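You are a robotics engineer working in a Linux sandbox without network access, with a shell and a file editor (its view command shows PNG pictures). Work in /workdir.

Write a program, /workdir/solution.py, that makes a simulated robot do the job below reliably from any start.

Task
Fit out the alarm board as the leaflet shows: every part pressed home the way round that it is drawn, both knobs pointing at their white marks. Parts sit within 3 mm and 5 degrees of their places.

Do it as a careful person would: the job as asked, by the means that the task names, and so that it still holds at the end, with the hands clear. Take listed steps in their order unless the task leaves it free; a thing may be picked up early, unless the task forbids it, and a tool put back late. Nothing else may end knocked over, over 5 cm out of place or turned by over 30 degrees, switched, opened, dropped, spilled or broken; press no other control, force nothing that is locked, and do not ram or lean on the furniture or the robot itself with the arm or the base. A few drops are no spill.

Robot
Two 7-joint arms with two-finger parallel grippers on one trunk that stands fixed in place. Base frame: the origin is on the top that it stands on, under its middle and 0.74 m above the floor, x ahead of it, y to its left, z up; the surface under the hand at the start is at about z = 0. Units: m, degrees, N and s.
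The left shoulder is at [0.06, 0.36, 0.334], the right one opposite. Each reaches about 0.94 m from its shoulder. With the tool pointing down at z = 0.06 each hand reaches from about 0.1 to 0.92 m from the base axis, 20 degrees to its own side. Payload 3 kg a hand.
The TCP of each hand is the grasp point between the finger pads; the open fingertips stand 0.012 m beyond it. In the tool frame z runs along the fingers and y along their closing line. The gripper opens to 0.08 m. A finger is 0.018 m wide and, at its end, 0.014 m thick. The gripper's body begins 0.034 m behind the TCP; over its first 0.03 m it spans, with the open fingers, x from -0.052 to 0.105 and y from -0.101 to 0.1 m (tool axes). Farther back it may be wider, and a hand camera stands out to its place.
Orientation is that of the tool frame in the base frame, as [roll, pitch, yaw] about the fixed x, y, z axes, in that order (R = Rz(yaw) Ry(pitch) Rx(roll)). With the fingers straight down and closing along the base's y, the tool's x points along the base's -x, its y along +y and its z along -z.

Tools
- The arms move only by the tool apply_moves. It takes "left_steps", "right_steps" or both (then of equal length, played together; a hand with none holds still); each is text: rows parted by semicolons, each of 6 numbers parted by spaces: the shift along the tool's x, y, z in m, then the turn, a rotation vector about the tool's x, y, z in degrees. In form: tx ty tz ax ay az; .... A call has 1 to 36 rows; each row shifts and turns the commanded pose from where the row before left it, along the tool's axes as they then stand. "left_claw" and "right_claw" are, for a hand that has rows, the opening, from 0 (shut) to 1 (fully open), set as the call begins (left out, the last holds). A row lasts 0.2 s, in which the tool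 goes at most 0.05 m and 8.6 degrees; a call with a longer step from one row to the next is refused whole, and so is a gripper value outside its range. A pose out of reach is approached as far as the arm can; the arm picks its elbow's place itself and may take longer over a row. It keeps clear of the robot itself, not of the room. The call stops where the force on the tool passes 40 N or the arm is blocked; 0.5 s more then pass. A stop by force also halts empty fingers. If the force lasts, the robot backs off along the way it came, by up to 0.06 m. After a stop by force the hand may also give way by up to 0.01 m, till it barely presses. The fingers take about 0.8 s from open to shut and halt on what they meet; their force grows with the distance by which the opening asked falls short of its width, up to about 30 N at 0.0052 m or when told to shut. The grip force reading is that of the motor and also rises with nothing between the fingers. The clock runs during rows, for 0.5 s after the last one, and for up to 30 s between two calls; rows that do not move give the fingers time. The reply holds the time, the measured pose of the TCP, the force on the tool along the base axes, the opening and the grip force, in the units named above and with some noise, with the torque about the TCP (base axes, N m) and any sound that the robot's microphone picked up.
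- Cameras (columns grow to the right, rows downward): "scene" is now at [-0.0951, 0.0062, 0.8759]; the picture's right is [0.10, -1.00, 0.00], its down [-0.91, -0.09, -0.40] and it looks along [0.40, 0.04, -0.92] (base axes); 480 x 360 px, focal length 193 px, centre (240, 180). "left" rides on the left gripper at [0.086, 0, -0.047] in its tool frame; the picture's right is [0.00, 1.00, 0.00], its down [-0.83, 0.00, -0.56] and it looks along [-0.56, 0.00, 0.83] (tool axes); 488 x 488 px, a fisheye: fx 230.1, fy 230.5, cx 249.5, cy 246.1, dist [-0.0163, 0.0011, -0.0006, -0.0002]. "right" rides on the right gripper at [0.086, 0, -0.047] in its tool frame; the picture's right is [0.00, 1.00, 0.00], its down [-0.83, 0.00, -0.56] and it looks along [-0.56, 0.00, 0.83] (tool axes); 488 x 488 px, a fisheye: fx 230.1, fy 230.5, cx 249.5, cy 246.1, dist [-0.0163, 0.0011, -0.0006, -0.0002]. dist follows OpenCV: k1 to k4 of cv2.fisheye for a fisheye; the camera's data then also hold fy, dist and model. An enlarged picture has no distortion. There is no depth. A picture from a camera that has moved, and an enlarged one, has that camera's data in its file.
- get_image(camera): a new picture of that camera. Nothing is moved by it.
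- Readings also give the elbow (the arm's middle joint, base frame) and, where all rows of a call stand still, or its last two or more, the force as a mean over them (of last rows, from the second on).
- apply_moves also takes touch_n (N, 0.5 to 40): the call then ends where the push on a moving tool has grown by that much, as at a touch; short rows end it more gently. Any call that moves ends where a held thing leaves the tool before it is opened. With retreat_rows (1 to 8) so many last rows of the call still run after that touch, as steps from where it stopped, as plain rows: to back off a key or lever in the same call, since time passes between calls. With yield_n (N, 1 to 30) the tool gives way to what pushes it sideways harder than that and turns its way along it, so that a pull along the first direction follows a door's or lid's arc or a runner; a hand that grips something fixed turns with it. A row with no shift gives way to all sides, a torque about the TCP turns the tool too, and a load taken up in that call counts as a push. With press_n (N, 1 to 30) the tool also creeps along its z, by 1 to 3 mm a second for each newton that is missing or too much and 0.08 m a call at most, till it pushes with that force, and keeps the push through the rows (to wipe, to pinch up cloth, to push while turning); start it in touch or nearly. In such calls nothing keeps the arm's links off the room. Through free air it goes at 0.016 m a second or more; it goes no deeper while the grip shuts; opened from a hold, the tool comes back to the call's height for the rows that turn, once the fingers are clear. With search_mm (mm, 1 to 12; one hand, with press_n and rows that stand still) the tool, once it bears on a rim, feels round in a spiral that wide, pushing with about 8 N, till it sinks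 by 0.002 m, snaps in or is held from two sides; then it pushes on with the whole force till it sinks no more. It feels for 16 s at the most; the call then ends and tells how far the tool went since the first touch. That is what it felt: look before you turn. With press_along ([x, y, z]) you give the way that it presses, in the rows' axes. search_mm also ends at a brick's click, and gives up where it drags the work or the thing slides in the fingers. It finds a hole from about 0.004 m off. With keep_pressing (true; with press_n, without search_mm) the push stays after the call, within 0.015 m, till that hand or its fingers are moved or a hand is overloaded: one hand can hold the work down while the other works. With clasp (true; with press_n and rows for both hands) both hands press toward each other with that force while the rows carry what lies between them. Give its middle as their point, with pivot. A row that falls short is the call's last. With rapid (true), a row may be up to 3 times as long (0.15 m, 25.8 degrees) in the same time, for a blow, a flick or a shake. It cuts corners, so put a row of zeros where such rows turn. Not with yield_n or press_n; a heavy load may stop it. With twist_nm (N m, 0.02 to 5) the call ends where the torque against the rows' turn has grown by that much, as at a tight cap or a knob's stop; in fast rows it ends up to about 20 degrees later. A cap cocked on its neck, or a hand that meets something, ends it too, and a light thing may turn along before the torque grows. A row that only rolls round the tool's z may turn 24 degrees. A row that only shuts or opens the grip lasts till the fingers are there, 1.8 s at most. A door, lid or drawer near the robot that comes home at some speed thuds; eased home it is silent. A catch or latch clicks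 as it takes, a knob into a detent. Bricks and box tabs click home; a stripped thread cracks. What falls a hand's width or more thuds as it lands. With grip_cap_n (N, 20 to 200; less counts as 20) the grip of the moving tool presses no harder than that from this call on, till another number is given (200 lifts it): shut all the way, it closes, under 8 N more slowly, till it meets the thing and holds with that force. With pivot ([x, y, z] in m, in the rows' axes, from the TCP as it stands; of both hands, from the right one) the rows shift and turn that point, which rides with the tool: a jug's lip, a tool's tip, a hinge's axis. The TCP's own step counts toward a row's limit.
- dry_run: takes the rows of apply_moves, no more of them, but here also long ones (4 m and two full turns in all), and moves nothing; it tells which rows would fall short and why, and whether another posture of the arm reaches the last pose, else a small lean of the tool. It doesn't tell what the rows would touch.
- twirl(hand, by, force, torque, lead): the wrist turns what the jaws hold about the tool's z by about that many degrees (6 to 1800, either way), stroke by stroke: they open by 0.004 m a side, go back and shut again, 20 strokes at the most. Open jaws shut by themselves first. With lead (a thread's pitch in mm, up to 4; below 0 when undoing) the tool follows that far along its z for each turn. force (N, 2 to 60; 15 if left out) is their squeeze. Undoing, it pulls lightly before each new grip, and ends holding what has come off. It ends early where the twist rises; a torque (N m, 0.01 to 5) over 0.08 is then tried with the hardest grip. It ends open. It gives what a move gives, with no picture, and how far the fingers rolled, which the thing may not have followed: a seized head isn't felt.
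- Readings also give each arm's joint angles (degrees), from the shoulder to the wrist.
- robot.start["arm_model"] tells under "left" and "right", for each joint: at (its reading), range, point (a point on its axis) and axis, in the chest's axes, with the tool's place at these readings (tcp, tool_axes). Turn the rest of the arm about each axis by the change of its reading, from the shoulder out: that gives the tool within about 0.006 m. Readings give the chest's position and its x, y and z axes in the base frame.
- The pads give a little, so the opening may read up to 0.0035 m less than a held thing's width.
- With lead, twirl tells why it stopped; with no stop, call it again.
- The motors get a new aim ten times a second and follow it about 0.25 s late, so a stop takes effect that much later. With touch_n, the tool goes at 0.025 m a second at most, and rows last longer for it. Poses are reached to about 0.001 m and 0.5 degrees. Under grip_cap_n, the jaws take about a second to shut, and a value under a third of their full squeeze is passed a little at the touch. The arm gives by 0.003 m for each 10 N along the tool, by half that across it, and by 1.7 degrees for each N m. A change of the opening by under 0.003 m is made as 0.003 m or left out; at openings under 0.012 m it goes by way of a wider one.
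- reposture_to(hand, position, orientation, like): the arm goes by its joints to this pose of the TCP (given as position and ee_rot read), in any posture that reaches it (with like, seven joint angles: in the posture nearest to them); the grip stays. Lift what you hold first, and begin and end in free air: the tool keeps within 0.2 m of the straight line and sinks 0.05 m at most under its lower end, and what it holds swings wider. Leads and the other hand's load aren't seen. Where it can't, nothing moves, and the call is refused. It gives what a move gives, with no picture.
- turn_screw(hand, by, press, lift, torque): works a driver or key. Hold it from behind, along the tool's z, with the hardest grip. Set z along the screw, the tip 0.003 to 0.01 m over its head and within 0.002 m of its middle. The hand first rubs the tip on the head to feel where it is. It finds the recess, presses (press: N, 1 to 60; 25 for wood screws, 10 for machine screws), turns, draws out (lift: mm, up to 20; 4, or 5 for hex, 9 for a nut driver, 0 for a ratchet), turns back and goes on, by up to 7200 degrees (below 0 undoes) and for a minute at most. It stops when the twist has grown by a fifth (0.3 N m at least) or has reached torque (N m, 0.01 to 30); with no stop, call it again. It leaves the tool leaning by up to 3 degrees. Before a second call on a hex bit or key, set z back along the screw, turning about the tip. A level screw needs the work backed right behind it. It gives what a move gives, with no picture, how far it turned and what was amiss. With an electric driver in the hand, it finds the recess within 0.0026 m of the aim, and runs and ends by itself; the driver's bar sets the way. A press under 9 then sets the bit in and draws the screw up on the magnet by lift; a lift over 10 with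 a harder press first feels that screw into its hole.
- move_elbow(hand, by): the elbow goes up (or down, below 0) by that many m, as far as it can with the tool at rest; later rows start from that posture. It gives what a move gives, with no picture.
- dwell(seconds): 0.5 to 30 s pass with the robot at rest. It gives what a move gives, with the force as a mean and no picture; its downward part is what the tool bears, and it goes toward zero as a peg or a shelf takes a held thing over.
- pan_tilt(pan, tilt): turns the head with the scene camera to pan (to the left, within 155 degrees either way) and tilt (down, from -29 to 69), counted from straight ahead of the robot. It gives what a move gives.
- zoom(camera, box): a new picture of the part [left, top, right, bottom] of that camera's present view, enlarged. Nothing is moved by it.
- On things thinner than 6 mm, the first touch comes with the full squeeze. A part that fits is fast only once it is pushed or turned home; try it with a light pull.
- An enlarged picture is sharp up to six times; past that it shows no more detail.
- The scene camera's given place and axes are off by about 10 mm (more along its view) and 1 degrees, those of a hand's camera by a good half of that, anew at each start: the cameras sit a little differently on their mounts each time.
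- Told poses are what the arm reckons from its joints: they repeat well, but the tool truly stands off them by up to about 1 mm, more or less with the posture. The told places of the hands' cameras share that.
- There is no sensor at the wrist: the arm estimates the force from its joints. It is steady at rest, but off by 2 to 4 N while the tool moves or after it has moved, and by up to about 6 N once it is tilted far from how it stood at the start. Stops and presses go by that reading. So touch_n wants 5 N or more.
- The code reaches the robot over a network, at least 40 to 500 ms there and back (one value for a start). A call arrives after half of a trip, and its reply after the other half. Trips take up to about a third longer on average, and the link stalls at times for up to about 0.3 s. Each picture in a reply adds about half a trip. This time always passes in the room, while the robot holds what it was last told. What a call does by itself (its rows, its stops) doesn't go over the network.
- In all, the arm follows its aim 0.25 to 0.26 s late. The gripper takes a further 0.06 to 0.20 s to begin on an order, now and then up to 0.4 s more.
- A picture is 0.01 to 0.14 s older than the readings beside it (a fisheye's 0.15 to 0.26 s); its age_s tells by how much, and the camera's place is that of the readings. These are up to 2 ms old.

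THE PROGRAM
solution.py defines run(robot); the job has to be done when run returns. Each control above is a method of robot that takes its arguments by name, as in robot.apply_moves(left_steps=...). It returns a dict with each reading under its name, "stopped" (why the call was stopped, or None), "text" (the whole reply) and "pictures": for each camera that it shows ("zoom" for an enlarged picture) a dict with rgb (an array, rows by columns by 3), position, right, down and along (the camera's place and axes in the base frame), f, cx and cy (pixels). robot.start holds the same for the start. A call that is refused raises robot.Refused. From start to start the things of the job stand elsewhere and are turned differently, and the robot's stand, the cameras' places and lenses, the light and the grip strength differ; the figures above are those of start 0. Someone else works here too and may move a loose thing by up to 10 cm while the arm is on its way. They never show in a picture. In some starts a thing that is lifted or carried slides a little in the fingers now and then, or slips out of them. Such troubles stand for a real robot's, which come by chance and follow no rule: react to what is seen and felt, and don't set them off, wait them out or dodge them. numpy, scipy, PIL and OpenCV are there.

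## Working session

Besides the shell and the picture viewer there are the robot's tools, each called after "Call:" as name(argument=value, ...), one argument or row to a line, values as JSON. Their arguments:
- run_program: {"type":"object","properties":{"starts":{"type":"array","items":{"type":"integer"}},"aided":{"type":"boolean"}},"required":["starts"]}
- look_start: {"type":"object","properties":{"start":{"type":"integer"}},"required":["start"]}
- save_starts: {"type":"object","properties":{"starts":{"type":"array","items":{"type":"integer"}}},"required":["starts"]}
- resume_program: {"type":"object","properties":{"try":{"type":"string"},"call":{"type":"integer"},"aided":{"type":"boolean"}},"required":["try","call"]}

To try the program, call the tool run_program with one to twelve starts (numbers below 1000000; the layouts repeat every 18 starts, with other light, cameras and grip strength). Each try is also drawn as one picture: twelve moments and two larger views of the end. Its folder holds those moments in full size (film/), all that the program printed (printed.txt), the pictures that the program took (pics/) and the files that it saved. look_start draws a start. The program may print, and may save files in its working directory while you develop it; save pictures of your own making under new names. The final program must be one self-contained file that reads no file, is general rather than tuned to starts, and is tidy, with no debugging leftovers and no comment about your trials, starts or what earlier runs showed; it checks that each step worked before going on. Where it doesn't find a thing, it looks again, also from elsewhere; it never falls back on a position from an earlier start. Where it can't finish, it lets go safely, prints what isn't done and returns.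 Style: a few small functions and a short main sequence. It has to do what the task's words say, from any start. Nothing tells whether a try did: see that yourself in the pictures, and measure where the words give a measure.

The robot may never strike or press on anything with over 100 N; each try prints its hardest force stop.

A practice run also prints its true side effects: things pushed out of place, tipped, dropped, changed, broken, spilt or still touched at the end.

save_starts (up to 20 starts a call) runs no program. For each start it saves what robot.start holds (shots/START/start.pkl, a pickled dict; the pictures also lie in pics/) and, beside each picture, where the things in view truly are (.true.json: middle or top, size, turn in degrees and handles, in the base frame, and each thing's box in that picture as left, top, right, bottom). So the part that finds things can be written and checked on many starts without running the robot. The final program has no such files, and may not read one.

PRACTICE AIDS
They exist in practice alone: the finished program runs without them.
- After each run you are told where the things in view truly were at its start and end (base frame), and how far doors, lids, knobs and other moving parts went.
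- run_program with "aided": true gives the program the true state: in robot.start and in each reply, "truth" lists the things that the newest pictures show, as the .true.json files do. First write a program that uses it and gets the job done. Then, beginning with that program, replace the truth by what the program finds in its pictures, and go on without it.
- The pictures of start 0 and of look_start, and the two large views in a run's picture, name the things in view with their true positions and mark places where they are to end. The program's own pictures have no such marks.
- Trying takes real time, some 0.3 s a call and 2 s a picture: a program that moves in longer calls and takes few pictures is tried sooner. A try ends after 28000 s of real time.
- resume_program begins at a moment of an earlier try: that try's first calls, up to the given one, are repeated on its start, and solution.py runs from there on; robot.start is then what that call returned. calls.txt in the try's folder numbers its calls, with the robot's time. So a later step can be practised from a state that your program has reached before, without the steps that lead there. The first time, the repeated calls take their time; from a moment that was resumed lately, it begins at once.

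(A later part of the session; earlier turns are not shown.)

```bash
cd /workdir && cat src/arm.py src/look.py
```

```text
from world import *
from view import *
from kinem import *
# ---------------------------------------------------------------- an arm with its gripper and camera

LIFT = 0.055
STILL = np.zeros((1, 6))


class Trouble(Exception):
    """A step did not work."""


class NoWay(Trouble):
    """An arm cannot get to a posture."""


def raised(tool, height):
    """The tool drawn back as steeply as it can be without its fingers moving sideways."""
    return shift(*height * unit(UP - tool[2, 1] * tool[:3, 1])) @ tool


class Arm:
    def __init__(self, robot, side):
        self.robot, self.side, self.kinematics = robot, side, Kinematics(robot.start, side)
        self.read(robot.start)
        self.lens = robot.start["pictures"][side]
        self.camera = inverse(self.pose) @ camera_pose(self.lens)
        self.correction, self.table_colour = np.eye(4), None
        y = self.kinematics.points[0, 1]
        self.parking, self.other_shoulder = shift(0.36, y, 0.55) @ DOWN, np.array([[0.06, k - y, 0.334] for k in (-0.06, 0.06)])
        self.part, self.held = None, None

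    def read(self, reply):
        attitude = Rotation.from_euler("xyz", reply[self.side + "_ee_rot"], degrees=True)
        self.pose = frame(attitude.as_matrix(), reply[self.side + "_position"])
        self.joints, self.width = np.radians(reply[self.side + "_joint angles"]), reply[self.side + "_gripper_width"]
        return reply

    def move(self, rows, **options):
        options[self.side + "_steps"] = "; ".join(" ".join(f"{value:.6f}" for value in row) for row in rows)
        return self.read(self.robot.apply_moves(**options))

    def grip(self, width):
        return self.move(STILL, **{self.side + "_claw": float(np.clip(width / 0.08, 0, 1))})

    def slide(self, target, step=0.012, **options):
        """Moves the tool straight to a pose."""
        change = inverse(self.pose) @ target
        count = int(min(35, max(np.linalg.norm(change[:3, 3]) / step, angle(change) / 4))) + 1
        spin = rotvec(change) / count
        return self.move([np.r_[change[:3, 3] / count @ twist(np.r_[0, 0, 0, k * spin])[:3, :3], np.degrees(spin)]
                          for k in range(count)], **options)

    def arrive(self, target, **options):
        """Moves the tool straight to a pose that it should reach freely."""
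        reply = self.slide(target, **options)
        if reply["stopped"] or np.linalg.norm(self.pose[:3, 3] - target[:3, 3]) > 3 * MM:
            raise Trouble(f"the {self.side} hand did not get through")

    def press(self, force, **options):
        """Pushes straight down."""
        return self.move(STILL.repeat(8, 0), press_n=force, press_along=(-self.pose[2, :3]).tolist(), **options)

    def room(self, balls, terrain):
        apart = np.linalg.norm(balls[:, :, None] - self.other_shoulder, axis=3).min((1, 2))
        return np.minimum(terrain.headroom(balls), apart - 0.145)

    def reach(self, pose, terrain, like=None):
        """The cost of the best posture for a pose, infinite if there is none, and its joint angles."""
        options = self.kinematics.postures(pose)
        costs = self.kinematics.strain(options) + (0 if like is None else ((options - like) ** 2).sum(1))
        best = np.argsort(costs)[:90:3]
        if not len(best):
            return np.inf, None
        room = self.room(self.kinematics.forward(options[best])[1], terrain)
        costs = costs[best] + np.where(room < 0, np.inf, np.maximum(0, 1 - room / 0.04))
        return costs.min(), options[best[costs.argmin()]]

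    def reach_down(self, pose, terrain):
        """The same for a pose that is approached from above; the joint angles are those up there."""
        cost, low = self.reach(pose, terrain)
        if cost > 2.5:
            return np.inf, None
        more, high = self.reach(raised(pose, LIFT), terrain, low)
        return (cost + more if more < cost + 1 else np.inf), high

    def route(self, goal, lift, pull):
        """Postures on a straight way to a goal, kept up by lift and drawn toward the robot by pull."""
        first, last = self.kinematics.forward(np.array([self.joints, goal]))[0][:, :3, 3]
        count = int(max(np.linalg.norm(last - first) / 0.18, np.abs(goal - self.joints).max() / 1.2, pull > 0)) + 1
        stops = []
        for share in np.linspace(0, 1, count + 1):
            between, point = self.joints + share * (goal - self.joints), first + share * (last - first)
            pose = self.kinematics.forward(between[None])[0][0]
            pose[:3, 3] = point[0] - pull * np.sin(np.pi * share), point[1], max(point[2], min(first[2], last[2]) + lift)
            if 0 < share < 1 or pose[2, 3] > point[2] + 0.01:
                options = self.kinematics.postures(pose)
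                stops.append(options[((options - between) ** 2).sum(1).argmin()] if len(options) else between)
        return [*stops, goal]

    def risk(self, stops, terrain):
        """A cost for the stretches of a route that come close to something; infinite if it would touch."""
        path = np.concatenate([np.linspace(a, b, int(np.abs(b - a).max() / 0.025) + 2) for a, b in zip([self.joints, *stops], stops)])
        tools, balls = self.kinematics.forward(path)
        load = apply(self.held, self.part.shape.corners) if self.part else np.zeros((0, 3))
        near, far = terrain.clearance(tools, np.r_[HAND_POINTS, finger_points(self.width), load], (5, 20))
        room = self.room(balls, terrain)
        touching = (near < 3 * MM) | (room < -5 * MM)
        return np.inf if touching[touching.argmin():].any() else np.sum((far < 0.014) | (room < 0.01))

    def travel(self, goal, terrain):
        """Takes the arm to a posture by the safest of several routes."""
        ways = [(lift, pull) for lift in (0, 0.03, 0.07, 0.14, 0.26) for pull in (0, 0.08, -0.08)]
        for _ in range(3):
            routes = [self.route(goal, *way) for way in ways]
            risks = [self.risk(stops, terrain) + 40 * lift + 30 * abs(pull) for stops, (lift, pull) in zip(routes, ways)]
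            if min(risks) == np.inf:
                break
            try:
                for joints in routes[np.argmin(risks)]:
                    self.swing(joints)
                return
            except self.robot.Refused:
                del ways[np.argmin(risks)]
        raise NoWay(f"the {self.side} arm found no way")

    def swing(self, joints):
        pose = self.kinematics.forward(joints[None])[0][0]
        attitude = Rotation.from_matrix(pose[:3, :3]).as_euler("xyz", degrees=True)
        reply = self.read(self.robot.reposture_to(hand=self.side, position=pose[:3, 3].tolist(), orientation=attitude.tolist(),
                                                  like=np.degrees(joints).tolist()))
        if reply["stopped"]:
            raise Trouble(f"the {self.side} arm was stopped on its way")

    def park(self, terrain):
        if np.linalg.norm(self.pose[:3, 3] - self.parking[:3, 3]) > 0.01:
            options = self.kinematics.postures(self.parking)
            self.travel(options[self.kinematics.strain(options).argmin()], terrain)

    def picture(self, point, radius):
        """An enlarged view of what lies within a radius of a point."""
        self.read(self.robot.dwell(seconds=0.5))
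        seen = apply(inverse(self.pose @ self.correction @ self.camera), point)
        half = int(np.clip(self.lens["f"] * np.arctan(radius / np.linalg.norm(seen)), 41, 140))
        middle = self.lens["f"] * np.arccos(unit(seen)[2]) * unit(seen[:2]) + [self.lens["cx"], self.lens["cy"]]
        column, row = np.clip(middle, half, len(self.lens["rgb"]) - half).astype(int).tolist()
        reply = self.robot.zoom(camera=self.side, box=[column - half, row - half, column + half, row + half])
        fingers = [(FINGER, self.pose @ turn("z", way) @ shift(0, self.width / 2)) for way in (0, 180)]
        view = View(reply["pictures"]["zoom"], seen[2], self.pose, fingers).correct(self.correction)
        return view if self.table_colour is None else view.balance(self.table_colour)
from arm import *
from search import *
# ---------------------------------------------------------------- finding things

SIDES = np.r_[np.eye(3), -np.eye(3)]
SLANTS = unit(np.array([up for up in itertools.product((-1.0, 0.0, 1.0), repeat=3) if 0 < np.abs(up).sum() < 3]))


class Head:
    """The scene camera."""

    def __init__(self, robot):
        robot.pan_tilt(pan=0, tilt=62)
        self.robot, self.correction, self.calibrated = robot, np.eye(4), False
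        self.whole = View(robot.get_image(camera="scene")["pictures"]["scene"], 1.0)
        self.table_colour = self.whole.colour_at(grid((0.14, 0), (0.05, 0.2), 0.01))

    def picture(self, points, zoom):
        """A view of the area that some points span, pieced together from enlarged pictures."""
        pixels, tile = self.whole.correct(self.correction).pixels(points).clip(0, self.whole.size), self.whole.size // zoom
        counts = np.ceil(np.ptp(pixels, axis=0) / tile).astype(int)
        corner = np.clip((pixels.min(0) + pixels.max(0) - counts * tile) / 2, 0, self.whole.size - counts * tile).astype(int)
        tiles = [[self.robot.zoom(camera="scene", box=np.r_[corner + tile * (i, j), corner + tile * (i + 1, j + 1)].tolist())
                  ["pictures"]["zoom"] for i in range(counts[0])] for j in range(counts[1])]
        rgb = np.vstack([np.hstack([picture["rgb"] for picture in row]) for row in tiles])
        return View({**tiles[0][0], "rgb": rgb}, 0.95).correct(self.correction).balance(self.table_colour)


def map_ground(world, view):
    """Finds the bare table, the walls at its far and right edges, and the cloths on it."""
    spots = grid(CORNER + CELLS * MM / 2, CELLS * MM / 2 - MM, 2 * MM)
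    pixels, size = view.pixels(spots), tuple(CELLS // 2)
    table, cloth = (np.uint8(broad((view.resembles(pixels, COLOURS.index(name)) * view.shows(pixels) > 0.5).reshape(size), 3))
                    for name in ("table", "cloth"))
    far, right = np.flatnonzero(table.sum(1) > 100)[-1], np.flatnonzero(table.sum(0) > 60)[0]
    heights = np.where(cloth, np.minimum(0.014 + MM * cv2.distanceTransform(cloth, cv2.DIST_L2, 3), 0.035), 0)
    heights[far - 5:], heights[:, :right + 5] = 2, 2
    world.ground = heights.astype(np.float32).repeat(2, 0).repeat(2, 1)
    world.bare = spots[cv2.erode(table, np.ones((9, 9))).ravel() > 0][::20]


def find_fixtures(world, view):
    """Finds the leaflet, the board and the trays."""
    for shape in (LEAFLET, BOARD, *TRAYS):
        middle, reach, yaws = ((0.62, 0), (0.2, 0.45), range(-120, -59, 5)) if shape is LEAFLET else ((0.36, 0), (0.26, 0.6), None)
        found = search(shape, [view], grid(middle, reach, 0.012), [10, 10, 4, 0.3, 0.3, 5], yaws=yaws, most=2500)
        if not found or found[0][1] < 0.3:
            raise Trouble("the leaflet, the board or a tray is not to be seen")
        pose = found[0][0]
        if shape is not LEAFLET:
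            poses = [pose, pose @ turn("z", 180)] + ([world.fixtures[shape]] if shape in world.fixtures else [])
            fits = [fit(shape, pose, [view], [8, 8, 5, 0.3, 0.3, 3], blurs=(8, 5, 3, 2)) for pose in poses]
            pose = max(fits, key=lambda pair: pair[1] + match(shape, pair[0][None], [view])[0])[0]
        world.fixtures[shape] = level(pose)
        view.discount(shape, world.fixtures[shape])


def overview(job):
    job.use(None)
    view = job.head.picture(grid((0.45, 0), (0.45, 0.9), 0.15), 2)
    map_ground(job.world, view)
    find_fixtures(job.world, view)


def refit(world, shape, views, blurs):
    """Fits the board or a tray anew, near where it was. Gives its pose in these views, or None."""
    pose, share = fit(shape, world.fixtures[shape], views, [3, 3, 1, 0.3, 0.3, 1], world.things(without=shape), blurs)
    if share > 0.5:
        world.fixtures[shape] = level(pose)
        return pose


def floor_spots(terrain, middle, reach, step):
    """Spots on the table, the trays and the board."""
    spots = grid(middle, reach, step)
    spots[:, 2] = terrain.height(spots, -8)
    return spots[spots[:, 2] < 0.015]


def glimpses(shape, view, spots, others):
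    """Places where a view may show a shape: how much speaks for each, how well its colours agree, and the pose."""
    for ups, keep in (([UP], 4), (SIDES[SIDES[:, 2] < 1], 5)):
        for pose, _ in search(shape, [view], spots, [3, 3, 3, 15, 15, 15], ups, most=600, keep=keep):
            pose, share = fit(shape, pose, [view], [2, 2, 2, 8, 8, 8], others, (2, 1, 1))
            score = match(shape, pose[None], [view])[0]
            if score * share > 0.22:
                yield score * share * evidence(shape, pose, [view], others) * shape.radius ** 2, score, pose


def find_parts(world, view, parts):
    """Looks for parts all over a view. The clearest are taken first, so that nothing is taken for two parts."""
    for part in parts:
        part.pose = None
    others = world.things(without=TRUNK)
    for shape, pose in others:
        view.discount(shape, pose, *((0.3, False) if shape is BOARD or shape in TRAYS else ()))
    spots = floor_spots(world.terrain(), (0.35, 0), (0.35, 0.75), 4 * MM)
    spots = spots[view.shows(view.pixels(spots))]
    for least in (9e-5, 3e-5):
        found = [(*row, shape) for shape in dict.fromkeys(part.shape for part in parts if part.pose is None)
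                 for row in glimpses(shape, view, spots, others) if row[0] > least]
        for _, score, pose, shape in sorted(found, key=lambda row: -row[0]):
            part = next((part for part in parts if part.shape is shape and part.pose is None), None)
            if part and match(shape, pose[None], [view])[0] > 0.85 * score:
                part.pose = pose
                view.discount(shape, pose)


def survey(job):
    """Finds everything anew with the scene camera."""
    overview(job)
    world = job.world
    view = job.head.picture(np.r_[grid((0.33, 0), (0.28, 0.6), 0.04)], 6)
    for shape in (BOARD, *TRAYS):
        refit(world, shape, [view], (6, 4, 2, 1.5, 1))
    find_parts(world, view, [part for part in world.parts if not part.seated])


def hunt(job, part):
    """Looks for a part with the hands' cameras, first where the shoulders hide the table."""
    world = job.world
    spots = floor_spots(world.terrain(), (0.36, 0), (0.24, 0.64), 0.16)
    for spot in sorted(spots, key=lambda spot: np.hypot(spot[0], abs(spot[1]) - 0.4)):
        with contextlib.suppress(Trouble):
            find_parts(world, look(job, spot, 0.14, 0.26), [other for other in world.parts if other.pose is None])
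        if part.pose is not None:
            return
    raise Trouble("it is nowhere to be seen")


def look(job, point, radius, distance, earlier=(), arms=None):
    """Brings a hand's camera to about that distance from a point, on another side than in earlier views, for a view."""
    tools, costs = [], []
    for lean, sight, farther in itertools.product((0, -20, 20, -40), (10, 30, 45), (1, 1.25, 1.6)):
        spot = job.arms[0].camera[:3, 3] + farther * distance * turn("y", -sight)[:3, 2]
        for yaw in range(0, 360, 24):
            tools.append(shift(*point) @ turn("z", yaw) @ turn("y", lean) @ DOWN @ shift(*-spot))
            costs.append(abs(lean) / 60 + abs(sight - lean - 32) / 30 + 2 * (farther - 1))
    tools, terrain = np.array(tools), job.world.terrain()
    sights = unit((tools @ job.arms[0].camera)[:, :3, 3] - point)
    for view in earlier:
        costs += 4 * np.exp(-np.sum((sights - unit(view.pose[:3, 3] - point)) ** 2, 1) / 0.35)
    near, far = terrain.clearance(tools, np.r_[HAND_POINTS, finger_points(0.08)], (25, 45))
    costs += np.where(near < 0.02, np.inf, far < 0.025)
    for _, arm, _, joints in job.choices(arms or job.arms, tools, costs, terrain, Arm.reach)[:3]:
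        job.use(arm)
        if arm.width < 0.07:
            arm.grip(0.08)
        with contextlib.suppress(NoWay):
            arm.travel(joints, terrain)
            return arm.picture(point, radius)
    raise Trouble("no camera gets near enough")


def settle(world, part, views):
    """Finds exactly how a part lies in close views of it."""
    shape, others = part.shape, world.things(without=part)
    spots = floor_spots(world.terrain(without=part), part.middle[:2], 0.021, 3 * MM)
    guesses = [part.pose] + [pose for pose, _ in search(shape, views, spots, [3, 3, 3, 15, 15, 15], SLANTS, most=100)]
    rated = []
    for _ in range(2):
        for guess in guesses:
            pose, share = fit(shape, guess, views, [3, 3, 3, 10, 10, 10], others, (2.5, 1.5, 0.8, 0.4, 0.3))
            rated.append((share + evidence(shape, pose, views, others), share, pose))
        _, share, pose = max(rated, key=lambda row: row[0])
        guesses = nudge(shape, pose, np.outer([1, 2, 3], [0, 0, 0, 0, 0, np.pi / 2]))
    if share < 0.5:
        raise Trouble("it is not where it was")
    part.pose = pose


def examine(job, part):
    """Looks closely at a part and its surroundings from two sides."""
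    world, views = job.world, []
    for _ in range(2):
        views.append(look(job, part.middle, part.shape.radius + 0.04, 0.14, views))
    for shape in TRAYS:
        if np.linalg.norm(world.fixtures[shape][:3, 3] - part.middle) < 0.2:
            refit(world, shape, views, (3, 2, 1, 0.5))
    settle(world, part, views)
    for other in world.parts:
        if other is not part and other.pose is not None and not other.seated and np.linalg.norm(other.middle - part.middle) < 0.06:
            with contextlib.suppress(Trouble):
                settle(world, other, views)
    return views


# ---------------------------------------------------------------- calibration

def sight_board(view, guess):
    """The board's pose in a view of a camera that may sit some way off its told place."""
    poses = [polish(BOARD, guess, [view], [8, 8, 8, 1, 1, 2])[0]]
    poses += [pose for pose, _ in search(BOARD, [view], grid(guess[:2, 3], 0.048, 0.008), [7, 7, 8, 1, 1, 5], keep=2)]
    fits = [fit(BOARD, pose, [view], [5, 5, 8, 2, 2, 3], blurs=(4, 3, 2, 1, 0.5, 0.3)) for pose in poses]
    pose, share = max(fits, key=lambda pair: pair[1])
    return pose if share > 0.55 else None


def hand_eye(sightings, board):
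    """The camera's correction and the board's pose that agree best with (view, points on the board, their pixels)."""
    def poses(x):
        return twist(x[:6]), board @ twist([x[6], x[7], 0, 0, 0, x[8]])

    def misses(x):
        correction, pose = poses(x)
        return np.concatenate([x[:6] / 0.03] + [(view.correct(correction).pixels(apply(pose, points)) - pixels).ravel()
                                                / view.scale / MM for view, points, pixels in sightings])
    result = least_squares(misses, np.zeros(9), loss="soft_l1", f_scale=0.5)
    if result.fun.std() > 0.8:
        raise Trouble("the views of the board do not agree")
    return poses(result.x)


def calibrate_hand(job, arm):
    """Finds where a hand's camera sits from views of the board."""
    world, views, sightings = job.world, [], []
    marks = grid((0, 0), (0.09, 0.045), 0.045, 0.02)
    for x, y, radius, distance in [(0, 0, 0.14, 0.24), *((x, y, 0.08, 0.15) for x, y in ((0.04, 0), (-0.04, 0), (0, 0.02), (0, -0.02)))]:
        view = look(job, apply(world.fixtures[BOARD], [x, y, 0.02]), radius, distance, views[1:], [arm])
        if not views:
            arm.table_colour = view.colour_at(world.bare)
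            view.balance(arm.table_colour)
        views.append(view)
        pose = sight_board(view, world.fixtures[BOARD])
        if pose is not None:
            pixels = view.pixels(apply(pose, marks))
            sightings.append((view, marks[view.shows(pixels)], pixels[view.shows(pixels)]))
            arm.correction, world.fixtures[BOARD] = hand_eye(sightings, level(pose))
    if len(sightings) < 4:
        raise Trouble("the board is not seen well")


def calibrate_head(job):
    """Finds where the scene camera sits from the board as the hands have seen it."""
    job.use(None)
    board = job.world.fixtures[BOARD]
    pose = sight_board(job.head.picture(grid(board[:2, 3], 0.14, 0.14), 6), board)
    if pose is None:
        raise Trouble("the board is not where it was")
    job.head.correction, job.head.calibrated = board @ inverse(pose) @ job.head.correction, True
```

```bash
cd /workdir && cat src/plan.py src/job.py debug.py
```

```text
from look import *
# ---------------------------------------------------------------- choosing how to hold and where to put

# The turns about the closing line by which a part may differ from upright when it is set down, and their costs.
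LEANS = {0: 8, 4: 8.5, -4: 8.5, 8: 9.5, -8: 9.5, 90: 16, -90: 16}
FLAT = Terrain(np.zeros(CELLS, np.float32), [])


def grips(part, yaws, width, x, z, half, leeway):
    """Poses of the tool in a part's frame for one of its GRIPS, as the part now lies, and their costs."""
    frames, costs = chain([(shift(x * MM, 0, z * MM) @ turn("z", yaw), 0) for yaw in yaws],
                          [(shift(along * MM), 0.06 * abs(along)) for along in np.unique(np.linspace(-leeway, leeway, 5))],
                          [(turn("y", tilt) @ DOWN, 0) for tilt in range(-180, 180, 10 if yaws is ROUND else 4)],
                          [(shift(0, 0, (beyond - 12) * MM), (6 / (beyond + half)) ** 2) for beyond in (1.5, 2, 2.7, 4, 6, 9)])
    tools = part.pose @ frames
    usable = (slant(tools) < 56) & (np.abs(tools[:, 2, 1]) < 0.72)
    frames, costs = frames[usable], costs[usable] + slant(tools[usable]) / 60 + 3 * tools[usable, 2, 1] ** 2
    across, sideways, deep = np.moveaxis((part.shape.edges[::2, 0] - frames[:, None, :3, 3]) @ frames[:, :3, :3], 2, 0) / MM
    blocked = (deep < -30) | ((np.abs(across) < 10) & (deep < 13) & (np.abs(sideways) > width / 2 + 0.3))
    return frames, np.where(blocked.any(1), np.inf, costs)


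def seatings(world, part, frames, width, terrain, costs):
    """For each of a part's seats and each way of holding it: the tool's pose and its cost."""
    tools = world.seats(part)[:, None] @ frames
    return tools, np.array([terrain.crowding(row, width, costs + np.where(slant(row) < 26, (slant(row) / 14) ** 2, np.inf))
                            for row in tools])


def rests(shape, frames, width, costs):
    """For each of the LEANS and each way of holding a shape: the tool's pose to set it down on the origin, and its cost."""
    poses = np.tile(np.eye(4), (len(LEANS), len(frames), 1, 1))
    for row, lean in zip(poses, LEANS):
        row[:, :3, :3] = Rotation.from_rotvec(np.radians(lean) * frames[:, :3, 1]).as_matrix()
        row[:, :2, 3], row[:, 2, 3] = -row[:, :2, :3] @ shape.centre, -(row[:, 2, :3] @ shape.corners.T).min(1)
    tools = poses @ frames
    return tools, np.array([FLAT.crowding(row, width, costs + cost + slant(row) / 60) for row, cost in zip(tools, LEANS.values())])


def choose_grasp(job, part):
    """The arm, its posture above the part, the tool's pose in the part's frame and the width that suit best.

    Best is a hold in which the part goes straight home; next best one in which it can be stood upright.
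    """
    terrain, options = job.world.terrain(without=part), []
    for row in GRIPS[part.name]:
        (frames, costs), width = grips(part, *row), row[1] * MM
        costs = terrain.crowding(part.pose @ frames, width, costs)
        frames, costs = frames[costs < np.inf], costs[costs < np.inf]
        if len(frames):
            homes, homing = seatings(job.world, part, frames, width, terrain, costs)
            resting_costs = rests(part.shape, frames, width, costs)[1].min(0)
            least = np.minimum(homing.min(0), resting_costs)

            def onward(arm, k):
                found = job.choices([arm], homes[:, k], homing[:, k], terrain, Arm.reach_down)
                return min([resting_costs[k] + 0.5] + [choice[0] for choice in found]) - least[k]
            options += [(cost, arm, joints, frames[k], width) for cost, arm, k, joints
                        in job.choices(job.arms, part.pose @ frames, least, terrain, Arm.reach_down, onward)[:1] if cost < np.inf]
    if not options:
        raise Trouble("no hand can take it")
    return min(options, key=lambda option: option[0])[1:]


def choose_seat(job, arm):
    """The posture above the seat that suits the held part best and the number of that seat, or None."""
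    terrain = job.world.terrain()
    tools, costs = seatings(job.world, arm.part, raised_hold(arm), arm.width, terrain, np.zeros(1))
    for _, _, number, joints in job.choices([arm], tools[:, 0], costs[:, 0], terrain, Arm.reach_down):
        return joints, number


def raised_hold(arm):
    return shift(0, 0, 0.8 * MM) @ inverse(arm.held)[None]


def choose_rest(job, arm):
    """A posture and the tool's pose below it to set the held part down on a free spot."""
    terrain, shape = job.world.terrain(), arm.part.shape
    spots = floor_spots(terrain, (0.33, 0), (0.2, 0.5), 0.02)
    tight, roomy = (terrain.height(spots, margin) - terrain.height(spots, -margin) < MM
                    for margin in (int(shape.radius / MM) + extra for extra in (3, 18)))
    places = np.where(tight, 1.5 * ~roomy, np.inf) + 2 * np.linalg.norm(spots - arm.pose[:3, 3], axis=1)
    places += 5 * np.linalg.norm(spots - [0.33, job.world.fixtures[BOARD][1, 3], 0], axis=1)
    holds, costs = (row[:, 0] for row in rests(shape, inverse(arm.held)[None], arm.width, np.zeros(1)))
    tools, costs = chain([(shift(*spots[k]), places[k]) for k in np.argsort(places)[:60]],
                         [(turn("z", yaw), 0) for yaw in range(0, 360, 24)], [(holds[k], costs[k]) for k in np.argsort(costs)[:3]])
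    costs = terrain.crowding(tools, arm.width, costs + 3 * (tools @ arm.held)[:, 0, 2] ** 2)
    for _, _, k, joints in job.choices([arm], tools, costs, terrain, Arm.reach_down):
        return joints, tools[k]
    raise Trouble("there is no free spot for it")
from plan import *
# ---------------------------------------------------------------- the job

class Job:
    """The robot, what it knows of the table, and which arm is at work."""

    def __init__(self, robot):
        self.robot, self.world = robot, World()
        self.arms, self.active = [Arm(robot, side) for side in ("left", "right")], None
        self.failures, self.unsure = [], False
        for arm in self.arms:
            arm.slide(shift(-0.03, 0, 0.37 - arm.pose[2, 3]) @ arm.pose, 0.04)
            arm.park(FLAT)
        self.head = Head(robot)

    def use(self, arm):
        """Parks the arm at work unless it is this one."""
        if self.active not in (None, arm):
            self.active.park(self.world.terrain())
        self.active = arm

    def choices(self, arms, tools, costs, terrain, reach, onward=lambda arm, index: 0):
        """The cheapest of the poses that an arm reaches, as (cost, arm, index, posture). Poses that have failed cost more."""
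        found, best = [], np.inf
        for index in np.argsort(costs):
            if costs[index] >= best:
                break
            for arm in arms:
                strain, joints = reach(arm, tools[index], terrain)
                if strain < np.inf:
                    failed = sum(other is arm and np.abs((tool - tools[index]) * [1, 1, 1, 20]).max() < 0.3 for other, tool in self.failures)
                    cost = costs[index] + strain + 0.3 * (arm is not self.active) + 3 * failed + onward(arm, index)
                    found.append((cost, arm, index, joints))
                    best = min(best, cost)
        return sorted(found, key=lambda choice: choice[0])

    @contextlib.contextmanager
    def aiming(self, arm, tool):
        """Remembers a pose of the tool if the steps toward it fail."""
        self.failures.append((arm, tool))
        yield
        self.failures.pop()


def check_hold(job, arm):
    """Looks at how the part sits between the fingers."""
    shape, pose = arm.part.shape, arm.pose @ arm.held
    view = arm.picture(apply(pose, shape.centre), shape.radius + 0.012)
    if arm.width < 0.01:
        arm.part = None
        raise Trouble("it slipped out")
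    others = job.world.things(without=TRUNK)
    guesses = [(pose, [0.6, 0.6, 0.6, 1, 2, 1.5], 0.06)]
    guesses += [(guess, [3, 1, 3, 2, 10, 3], 0) for guess in (pose, polish(shape, pose, [view], [4, 4, 4, 10, 10, 10])[0])]
    if arm.part.name == "siren":
        guesses += [(pose @ turn("z", yaw), [0.6, 0.6, 0.6, 3, 3, 10], 0.05) for yaw in range(-45, 45, 15)]
    fits = [(*fit(shape, guess, [view], spread, others, (2, 1, 0.5, 0.3, 0.2), arm.pose), bonus) for guess, spread, bonus in guesses]
    pose, share, _ = max(fits, key=lambda row: row[1] + row[2] + evidence(shape, row[0], [view], others))
    if share < 0.4:
        raise Trouble("it does not show in the hand")
    arm.held = inverse(arm.pose) @ pose


def take_hold(job, part):
    """Closes a hand on a part, after a last look at it. Gives that arm."""
    arm, joints, grip, width = choose_grasp(job, part)
    job.use(arm)
    with job.aiming(arm, part.pose @ grip):
        arm.travel(joints, job.world.terrain())
        arm.grip(width + 2 * GAP)
        view = arm.picture(part.middle, part.shape.radius + 0.015)
        pose, share = fit(part.shape, part.pose, [view], [0.7, 0.7, 0.4, 1, 1, 1.5], job.world.things(without=part), (2, 1, 0.5, 0.3))
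        if share < 0.45:
            raise Trouble("it is not where it was")
        arm.arrive(raised(pose @ grip, 0.03))
        arm.arrive(pose @ grip, step=0.004, touch_n=9)
        arm.grip(0)
        if abs(arm.width + 0.7 * MM - width) > 1.6 * MM:
            arm.grip(width + 2 * GAP)
            raise Trouble("the fingers missed it")
    arm.part, arm.held, part.pose = part, inverse(grip), None
    return arm


def let_go(arm):
    """Opens the fingers and draws the hand back."""
    part = arm.part
    part.pose, arm.part = arm.pose @ arm.held, None
    arm.grip(arm.width + 2 * GAP + MM)
    arm.arrive(raised(arm.pose, LIFT))


def set_down(job, arm):
    joints, tool = choose_rest(job, arm)
    with job.aiming(arm, tool):
        arm.travel(joints, job.world.terrain())
        rest = tool @ arm.held
        check_hold(job, arm)
        tool = shift(0, 0, np.subtract(*(apply(T, arm.part.shape.corners)[:, 2].min() for T in (rest, tool @ arm.held)))) @ tool
        arm.arrive(shift(0, 0, 0.004) @ tool)
    arm.slide(shift(0, 0, -MM) @ tool, step=0.0008, touch_n=5)
    let_go(arm)


def insert(job, arm, joints, number):
    """Presses the held part into its seat and lets go. Tells whether it snapped in."""
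    world, part = job.world, arm.part
    seat = inverse(world.fixtures[BOARD]) @ world.seats(part)[number]
    with job.aiming(arm, world.fixtures[BOARD] @ seat @ inverse(arm.held)):
        arm.travel(joints, world.terrain())
        for radius, height in ((0.075, 0.013), (0.06, 0.011)):
            check_hold(job, arm)
            view = arm.picture(apply(world.fixtures[BOARD], seat[:3, 3]), radius)
            view.fingers.append((part.shape, arm.pose @ arm.held))
            board = refit(world, BOARD, [view], (3, 1.5, 0.7, 0.4, 0.3))
            if board is None:
                raise Trouble("the board is not where it was")
            home = shift(0, 0, board[2, 3]) @ level(board) @ seat @ inverse(arm.held)
            home[:3, 3] += apply(board, seat[:3, 3]) - (home @ arm.held)[:3, 3]
            arm.arrive(shift(0, 0, height) @ home)
        replies = [arm.slide(shift(0, 0, -MM) @ home, step=0.0012, touch_n=6)]
        for options in ({}, {"search_mm": 3}):
            if not snapped(replies):
                replies.append(arm.press(25, **options))
        if not snapped(replies) and arm.pose[2, 3] - home[2, 3] > 4 * MM:
            raise Trouble("it does not go in")
    let_go(arm)
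    return snapped(replies)


def snapped(replies):
    return any("snap" in str(reply.get("heard")) for reply in replies)


def misfit(world, part):
    """How a part lies against the nearest of its seats: aside and too high (m), tipped and turned (degrees)."""
    offset = min((inverse(seat) @ part.pose for seat in world.seats(part)), key=angle)
    turned = np.degrees(rotvec(offset))
    return np.linalg.norm(offset[:2, 3]), offset[2, 3], np.linalg.norm(turned[:2]), turned[2]


def is_home(world, part, views):
    """Whether views show a part in its seat."""
    board = refit(world, BOARD, views, (2, 1, 0.5, 0.3))
    if board is None:
        raise Trouble("the board is not where it was")
    guess = min(board @ inverse(level(board)) @ world.seats(part), key=lambda seat: angle(inverse(seat) @ part.pose))
    pose, share = fit(part.shape, guess, views, [0.3, 0.3, 3, 3, 3, 5], world.things(without=part), (3, 2, 1, 0.5, 0.3))
    part.pose = level(board) @ inverse(board) @ pose
    aside, high, tipped, turned = misfit(world, part)
    return share > 0.5 and aside < 1.5 * MM and high < 1.2 * MM and tipped < 3 and abs(turned) < 3


def advance(job, part):
    """Takes a part up and presses it home, or else sets it down so that it is easier to take."""
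    if part.pose is None:
        hunt(job, part)
    examine(job, part)
    arm = take_hold(job, part)
    arm.arrive(shift(0, 0, LIFT) @ arm.pose)
    check_hold(job, arm)
    way = choose_seat(job, arm)
    if way is None:
        set_down(job, arm)
    else:
        heard = insert(job, arm, *way)
        part.seated = is_home(job.world, part, [arm.picture(part.middle, 0.06)]) and heard
    return part.seated


def back_off(job):
    """Gets the hand at work clear and empty, with what it held set down."""
    arm = job.active
    if arm:
        if arm.pose[2, 3] < 0.075:
            arm.slide(raised(arm.pose, 0.08 - arm.pose[2, 3]))
        if arm.part and arm.width > 0.01:
            set_down(job, arm)
        arm.part = None


def persist(job, tries, step, *args):
    """Repeats a step till it tells that it is done; after any trouble, all is looked for anew."""
    for _ in range(tries):
        try:
            if job.unsure:
                back_off(job)
                (survey if job.head.calibrated else overview)(job)
                job.unsure = False
            if step(job, *args):
                return True
        except (Trouble, job.robot.Refused) as trouble:
            print("Trying again:", trouble)
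            job.unsure = True
    return False


def get_ready(job):
    overview(job)
    for arm in job.arms:
        calibrate_hand(job, arm)
    calibrate_head(job)
    survey(job)
    return True


def run(robot):
    job = Job(robot)
    if persist(job, 4, get_ready):
        for part in job.world.parts:
            persist(job, 8, advance, part)
    with contextlib.suppress(Trouble, robot.Refused):
        back_off(job)
        job.use(None)
    missing = [part.name for part in job.world.parts if not part.seated]
    print("Not done: " + ", ".join(missing) if missing else "All parts are home.")
# ---- development only
import pickle, time, traceback
np.set_printoptions(precision=1, suppress=True, linewidth=200)
LOG = []; TRUTH = {}; STATE = {'robot': None, 'n': 0, 'job': None}; LINES = []
def say(*a):
    r = STATE.get('last') or {}
    LINES.append('[%d %.0f] ' % (STATE['n'], r.get('clock', 0)) + ' '.join(str(x) for x in a)); open('trace.txt', 'w').write('\n'.join(LINES) + '\n')
_print = print
def print(*a):
    say('PRINT', *a); _print('[%d]' % STATE['n'], *a)
def fmt(T): return '%s%s' % (T[:3, 3] * 1e3, np.degrees(rotvec(T)))
class Spy:
    def __init__(s, robot): s.r = robot; s.start = robot.start; s.Refused = robot.Refused
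    def __getattr__(s, name):
        def call(**k):
            STATE['n'] += 1
            try: r = getattr(s.r, name)(**k)
            except s.Refused as e: say('  REFUSED', name, str(e)[:200], k.get('position')); raise
            STATE['last'] = r
            if r.get('stopped') or r.get('heard') or 'press_n' in k or 'touch_n' in k or 'short' in r['text'][:300]:
                h = 'left' if 'left_steps' in k or k.get('hand') == 'left' else 'right'
                say('  ', name, {a: b for a, b in k.items() if a in ('press_n', 'touch_n', 'search_mm')}, 'z %.1f' % (r[h + '_position'][2] * 1e3), 'F', r[h + '_contact_force'], r.get('heard') or '', r['text'][:r['text'].find('clock')].strip()[:160].replace('\n', ' '))
            t = r.get('truth'); t = t.get('things', []) if isinstance(t, dict) else t or []
            for x in t: TRUTH[x['name']] = x
            if name == 'zoom': STATE['pic'] = dict(r['pictures']['zoom'], truth=t, call=STATE['n'])
            return r
        return call
def snapshot(job):
    return dict(fixtures=[job.world.fixtures.get(s) for s in (LEAFLET, BOARD, *TRAYS)], parts=[(p.pose, p.seated) for p in job.world.parts],
                arms=[(a.correction, a.table_colour, a.joints, a.pose, a.width, a.part and job.world.parts.index(a.part), a.held) for a in job.arms],
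                active=job.active and job.arms.index(job.active))
def wrap(name, after=None):
    f = globals()[name]
    def g(*a, **k):
        t = time.process_time(); n0 = len(LOG)
        if STATE['job'] and name in ('settle', 'check_hold', 'choose_grasp', 'choose_seat', 'choose_rest', 'is_home', 'find_parts'):
            LOG.append(dict(kind=name, call=STATE['n'], part=next((STATE['job'].world.parts.index(x) for x in a if isinstance(x, Part)), None), state=snapshot(STATE['job'])))
        try: r = f(*a, **k)
        except Trouble as e: say(name, 'TROUBLE', e); raise
        if after: say(name, after(r, *a), '%.0fs' % (time.process_time() - t))
        return r
    globals()[name] = g
_pic = Arm.picture
def _picture(s, point, radius):
    v = _pic(s, point, radius); p = STATE['pic']
    LOG.append(dict(kind='picture', side=s.side, png=cv2.imencode('.png', p['rgb'])[1], pic={k: x for k, x in p.items() if k != 'rgb'}, depth=v.f / v.scale, tool=v.tool, width=s.width, correction=s.correction, colour=s.table_colour, point=point, radius=radius, call=STATE['n']))
    return v
Arm.picture = _picture
_hp = Head.picture
def _head(s, points, zoom):
    v = _hp(s, points, zoom)
    LOG.append(dict(kind='scene', jpg=cv2.imencode('.jpg', v.raw.astype(np.uint8)[..., ::-1], [cv2.IMWRITE_JPEG_QUALITY, 97, cv2.IMWRITE_JPEG_SAMPLING_FACTOR, cv2.IMWRITE_JPEG_SAMPLING_FACTOR_444])[1], f=v.f, middle=v.middle, pose=v.pose, colour=s.table_colour, zoom=zoom, call=STATE['n']))
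    return v
Head.picture = _head
_fit = fit; SHARES = []
def fit(*a, **k):
    r = _fit(*a, **k); SHARES.append(int(r[1] * 100)); return r
def shares(n=12):
    out = SHARES[-n:]; SHARES.clear(); return out
_arrive = Arm.arrive
def _arr(s, target, **k):
    try: _arrive(s, target, **k)
    finally:
        e = inverse(target) @ s.pose
        if np.linalg.norm(e[:3, 3]) > 0.0005 or angle(e) > 0.5: say('   arrive off', fmt(e), np.degrees(s.joints).round())
Arm.arrive = _arr
wrap('sight_board', lambda r, v, g: (shares(), r is not None and fmt(inverse(g) @ r)))
wrap('calibrate_hand', lambda r, job, arm: (arm.side, fmt(arm.correction), fmt(job.world.fixtures[BOARD])))
wrap('overview', lambda r, job: (shares(), [fmt(job.world.fixtures[s]) for s in (LEAFLET, BOARD, *TRAYS)], 'walls', np.argmax(job.world.ground[:, 1100] > 1) - 300, np.argmin(job.world.ground[500] > 1) - 1100))
wrap('find_parts', lambda r, w, v, parts: (shares(0)[:0], ' '.join('%s%s' % (p.name[:3], 'None' if p.pose is None else (p.middle * 1e3).round().astype(int)) for p in parts)))
wrap('refit', lambda r, w, s, v, b: ('board' if s is BOARD else 'tray', shares(), r is not None and fmt(r)))
wrap('settle', lambda r, w, p, v: (p.name, shares(), p.middle * 1e3, 'up', p.pose[2, :3].round(2).tolist(), 'yaw %.1f' % np.degrees(np.arctan2(p.pose[1, 0], p.pose[0, 0]))))
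wrap('choose_grasp', lambda r, job, p: (r[0].side, 'q', np.degrees(r[1]).round(), 'tip', (r[2] @ [0, 0, .012, 1])[:3] * 1e3, 'in-part %.0f' % slant(r[2]), 'world %.0f' % slant(p.pose @ r[2]), 'w %.1f' % (r[3] * 1e3)))
wrap('take_hold', lambda r, job, p: (shares(), 'width %.1f' % (r.width * 1e3)))
wrap('check_hold', lambda r, job, arm: (shares(), fmt(arm.held @ inverse(LOG[-2]['state']['arms'][job.arms.index(arm)][6])), 'w %.1f' % (arm.width * 1e3)))
wrap('choose_seat', lambda r, job, arm: r and (np.degrees(r[0]).round(), r[1]))
wrap('choose_rest', lambda r, job, arm: (np.degrees(r[0]).round(), r[1][:3, 3] * 1e3, 'slant %.0f' % slant(r[1]), 'up %.0f' % slant(r[1] @ arm.held @ DOWN)))
wrap('insert', lambda r, job, arm, *a: r)
wrap('is_home', lambda r, w, p, v: (p.name, r, shares(), np.array(misfit(w, p)) * [1e3, 1e3, 1, 1]))
_advance = advance
def advance(job, part):
    say('=====', part.name); return _advance(job, part)
_init = Job.__init__
def _job(s, robot): STATE['job'] = s; _init(s, robot)
Job.__init__ = _job
_run = run
def run(robot):
    t = time.time()
    try: _run(Spy(robot))
    except Exception: say(traceback.format_exc()); _print(traceback.format_exc()[-900:])
    finally:
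        job = STATE['job']
        pickle.dump(dict(log=LOG, truth=TRUTH, start={k: v for k, v in robot.start.items() if k != 'truth'}, ground=cv2.imencode('.png', (job.world.ground * 1000).astype(np.uint16))[1]), open('log.pkl', 'wb'))
        _print('calls', STATE['n'], 'clock', STATE['last'].get('clock'), 'real %.0f' % (time.time() - t), 'cpu %.0f' % time.process_time())
```

Call:
run_program(
  starts=[0],
  aided=true,
)

```text
start 0: the program ran to its end; ended at 3834 s after 2306 calls; force stops 0; side effects: al knob1 is still touched; picture: runs/013_start0/film.png
truly, at the start (base frame, m): alarm board middle [0.271, 0.023, 0.016], turned 16.0 degrees; memory chip middle [0.337, 0.282, 0.011], turned 8.0 degrees; controller module middle [0.328, 0.233, 0.014], turned -90.0 degrees; blue relay middle [0.31, 0.364, 0.014], turned 30.0 degrees; round siren middle [0.325, -0.199, 0.017], turned -35.0 degrees; display module middle [0.398, 0.256, 0.014], turned -90.0 degrees; motion sensor middle [0.406, -0.139, 0.019], turned 168.0 degrees; smoke sensor middle [0.392, -0.21, 0.017], turned -82.0 degrees; green terminal block middle [0.42, -0.081, 0.008], turned 137.0 degrees; pointer knob middle [0.244, 0.283, 0.013], turned -166.0 degrees; pointer knob middle [0.21, 0.234, 0.013], turned 105.0 degrees; alarm leaflet middle [0.607, 0.057, 0.133], turned -93.0 degrees; beige parts tray middle [0.328, 0.285, 0.007], turned -90.0 degrees; grey parts tray middle [0.349, -0.229, 0.007], turned -90.0 degrees; orange t-shirt middle [0.375, 0.566, 0.007], its own corners (two of the hem, then the upper outer ends) [[0.237, 0.434, 0.011], [0.512, 0.433, 0.011], [0.422, 0.542, 0.005], [0.328, 0.544, 0.005]], the middle of its top edge [0.375, 0.455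, 0.006], 44% lying open
truly, at the end (base frame, m): alarm board middle [0.245, 0.026, 0.049], turned 23.0 degrees; memory chip middle [0.235, 0.021, 0.058], turned 23.0 degrees; controller module middle [0.184, 0.0, 0.067], turned 23.0 degrees; blue relay middle [0.275, 0.041, 0.055], turned 23.0 degrees; round siren middle [0.313, 0.057, 0.049], turned 23.0 degrees; display module middle [0.179, 0.046, 0.052], turned 23.0 degrees; motion sensor middle [0.247, 0.079, 0.045], turned 23.0 degrees; smoke sensor middle [0.293, 0.098, 0.036], turned 23.0 degrees; green terminal block middle [0.342, 0.024, 0.059], turned 24.0 degrees; pointer knob middle [0.244, 0.283, 0.013], turned -166.0 degrees; pointer knob middle [0.194, -0.04, 0.087], turned 19.0 degrees; grey parts tray middle [0.349, -0.229, 0.007], turned -90.0 degrees; beige parts tray middle [0.328, 0.285, 0.007], turned -90.0 degrees; alarm leaflet middle [0.607, 0.057, 0.133], turned -93.0 degrees
gain: it is not where it was
[1569] Trying again: it is not where it was
[1634] Trying again: it is not where it was
[1699] Trying again: it is not where it was
[1765] Trying again: it is not where it was
[1830] Trying again: it is not where it was
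[1929] Trying again: the right hand did not get through
[2021] Trying again: the left hand did not get through
[2074] Trying again: the right hand did not get through
[2306] Trying again: the board is not where it was
[2306] Trying again: there is no free spot for it
[2306] Trying again: there is no free spot for it
[2306] Trying again: there is no free spot for it
[2306] Trying again: there is no free spot for it
[2306] Trying again: there is no free spot for it
[2306] Trying again: there is no free spot for it
[2306] Trying again: there is no free spot for it
[2306] Trying again: there is no free spot for it
[2306] Trying again: there is no free spot for it
[2306] Trying again: there is no free spot for it
[2306] Trying again: there is no free spot for it
[2306] Trying again: there is no free spot for it
[2306] Trying again: there is no free spot for it
[2306] Trying again: there is no free spot for it
[2306] Trying again: there is no free spot for it
[2306] Trying again: there is no free spot for it
[2306] Trying again: there is no free spot for it
[2306] Trying again: there is no free spot for it
[2306] Trying again: there is no free spot for it
[2306] Trying again: there is no free spot for it
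[2306] Trying again: there is no free spot for it
[2306] Trying again: there is no free spot for it
[2306] Trying again: there is no free spot for it
[2306] Trying again: there is no free spot for it
[2306] Trying again: there is no free spot for it
[2306] Trying again: there is no free spot for it
[2306] Trying again: there is no free spot for it
[2306] Trying again: there is no free spot for it
[2306] Trying again: there is no free spot for it
[2306] Trying again: there is no free spot for it
[2306] Trying again: there is no free spot for it
[2306] Trying again: there is no free spot for it
[2306] Trying again: there is no free spot for it
[2306] Trying again: there is no free spot for it
[2306] Trying again: there is no free spot for it
[2306] Trying again: there is no free spot for it
[2306] Trying again: there is no free spot for it
[2306] Trying again: there is no free spot for it
[2306] Not done: memory chip, controller, siren, knob, knob, red key, yellow key, green key
calls 2306 clock None real 3247 cpu 1006
```

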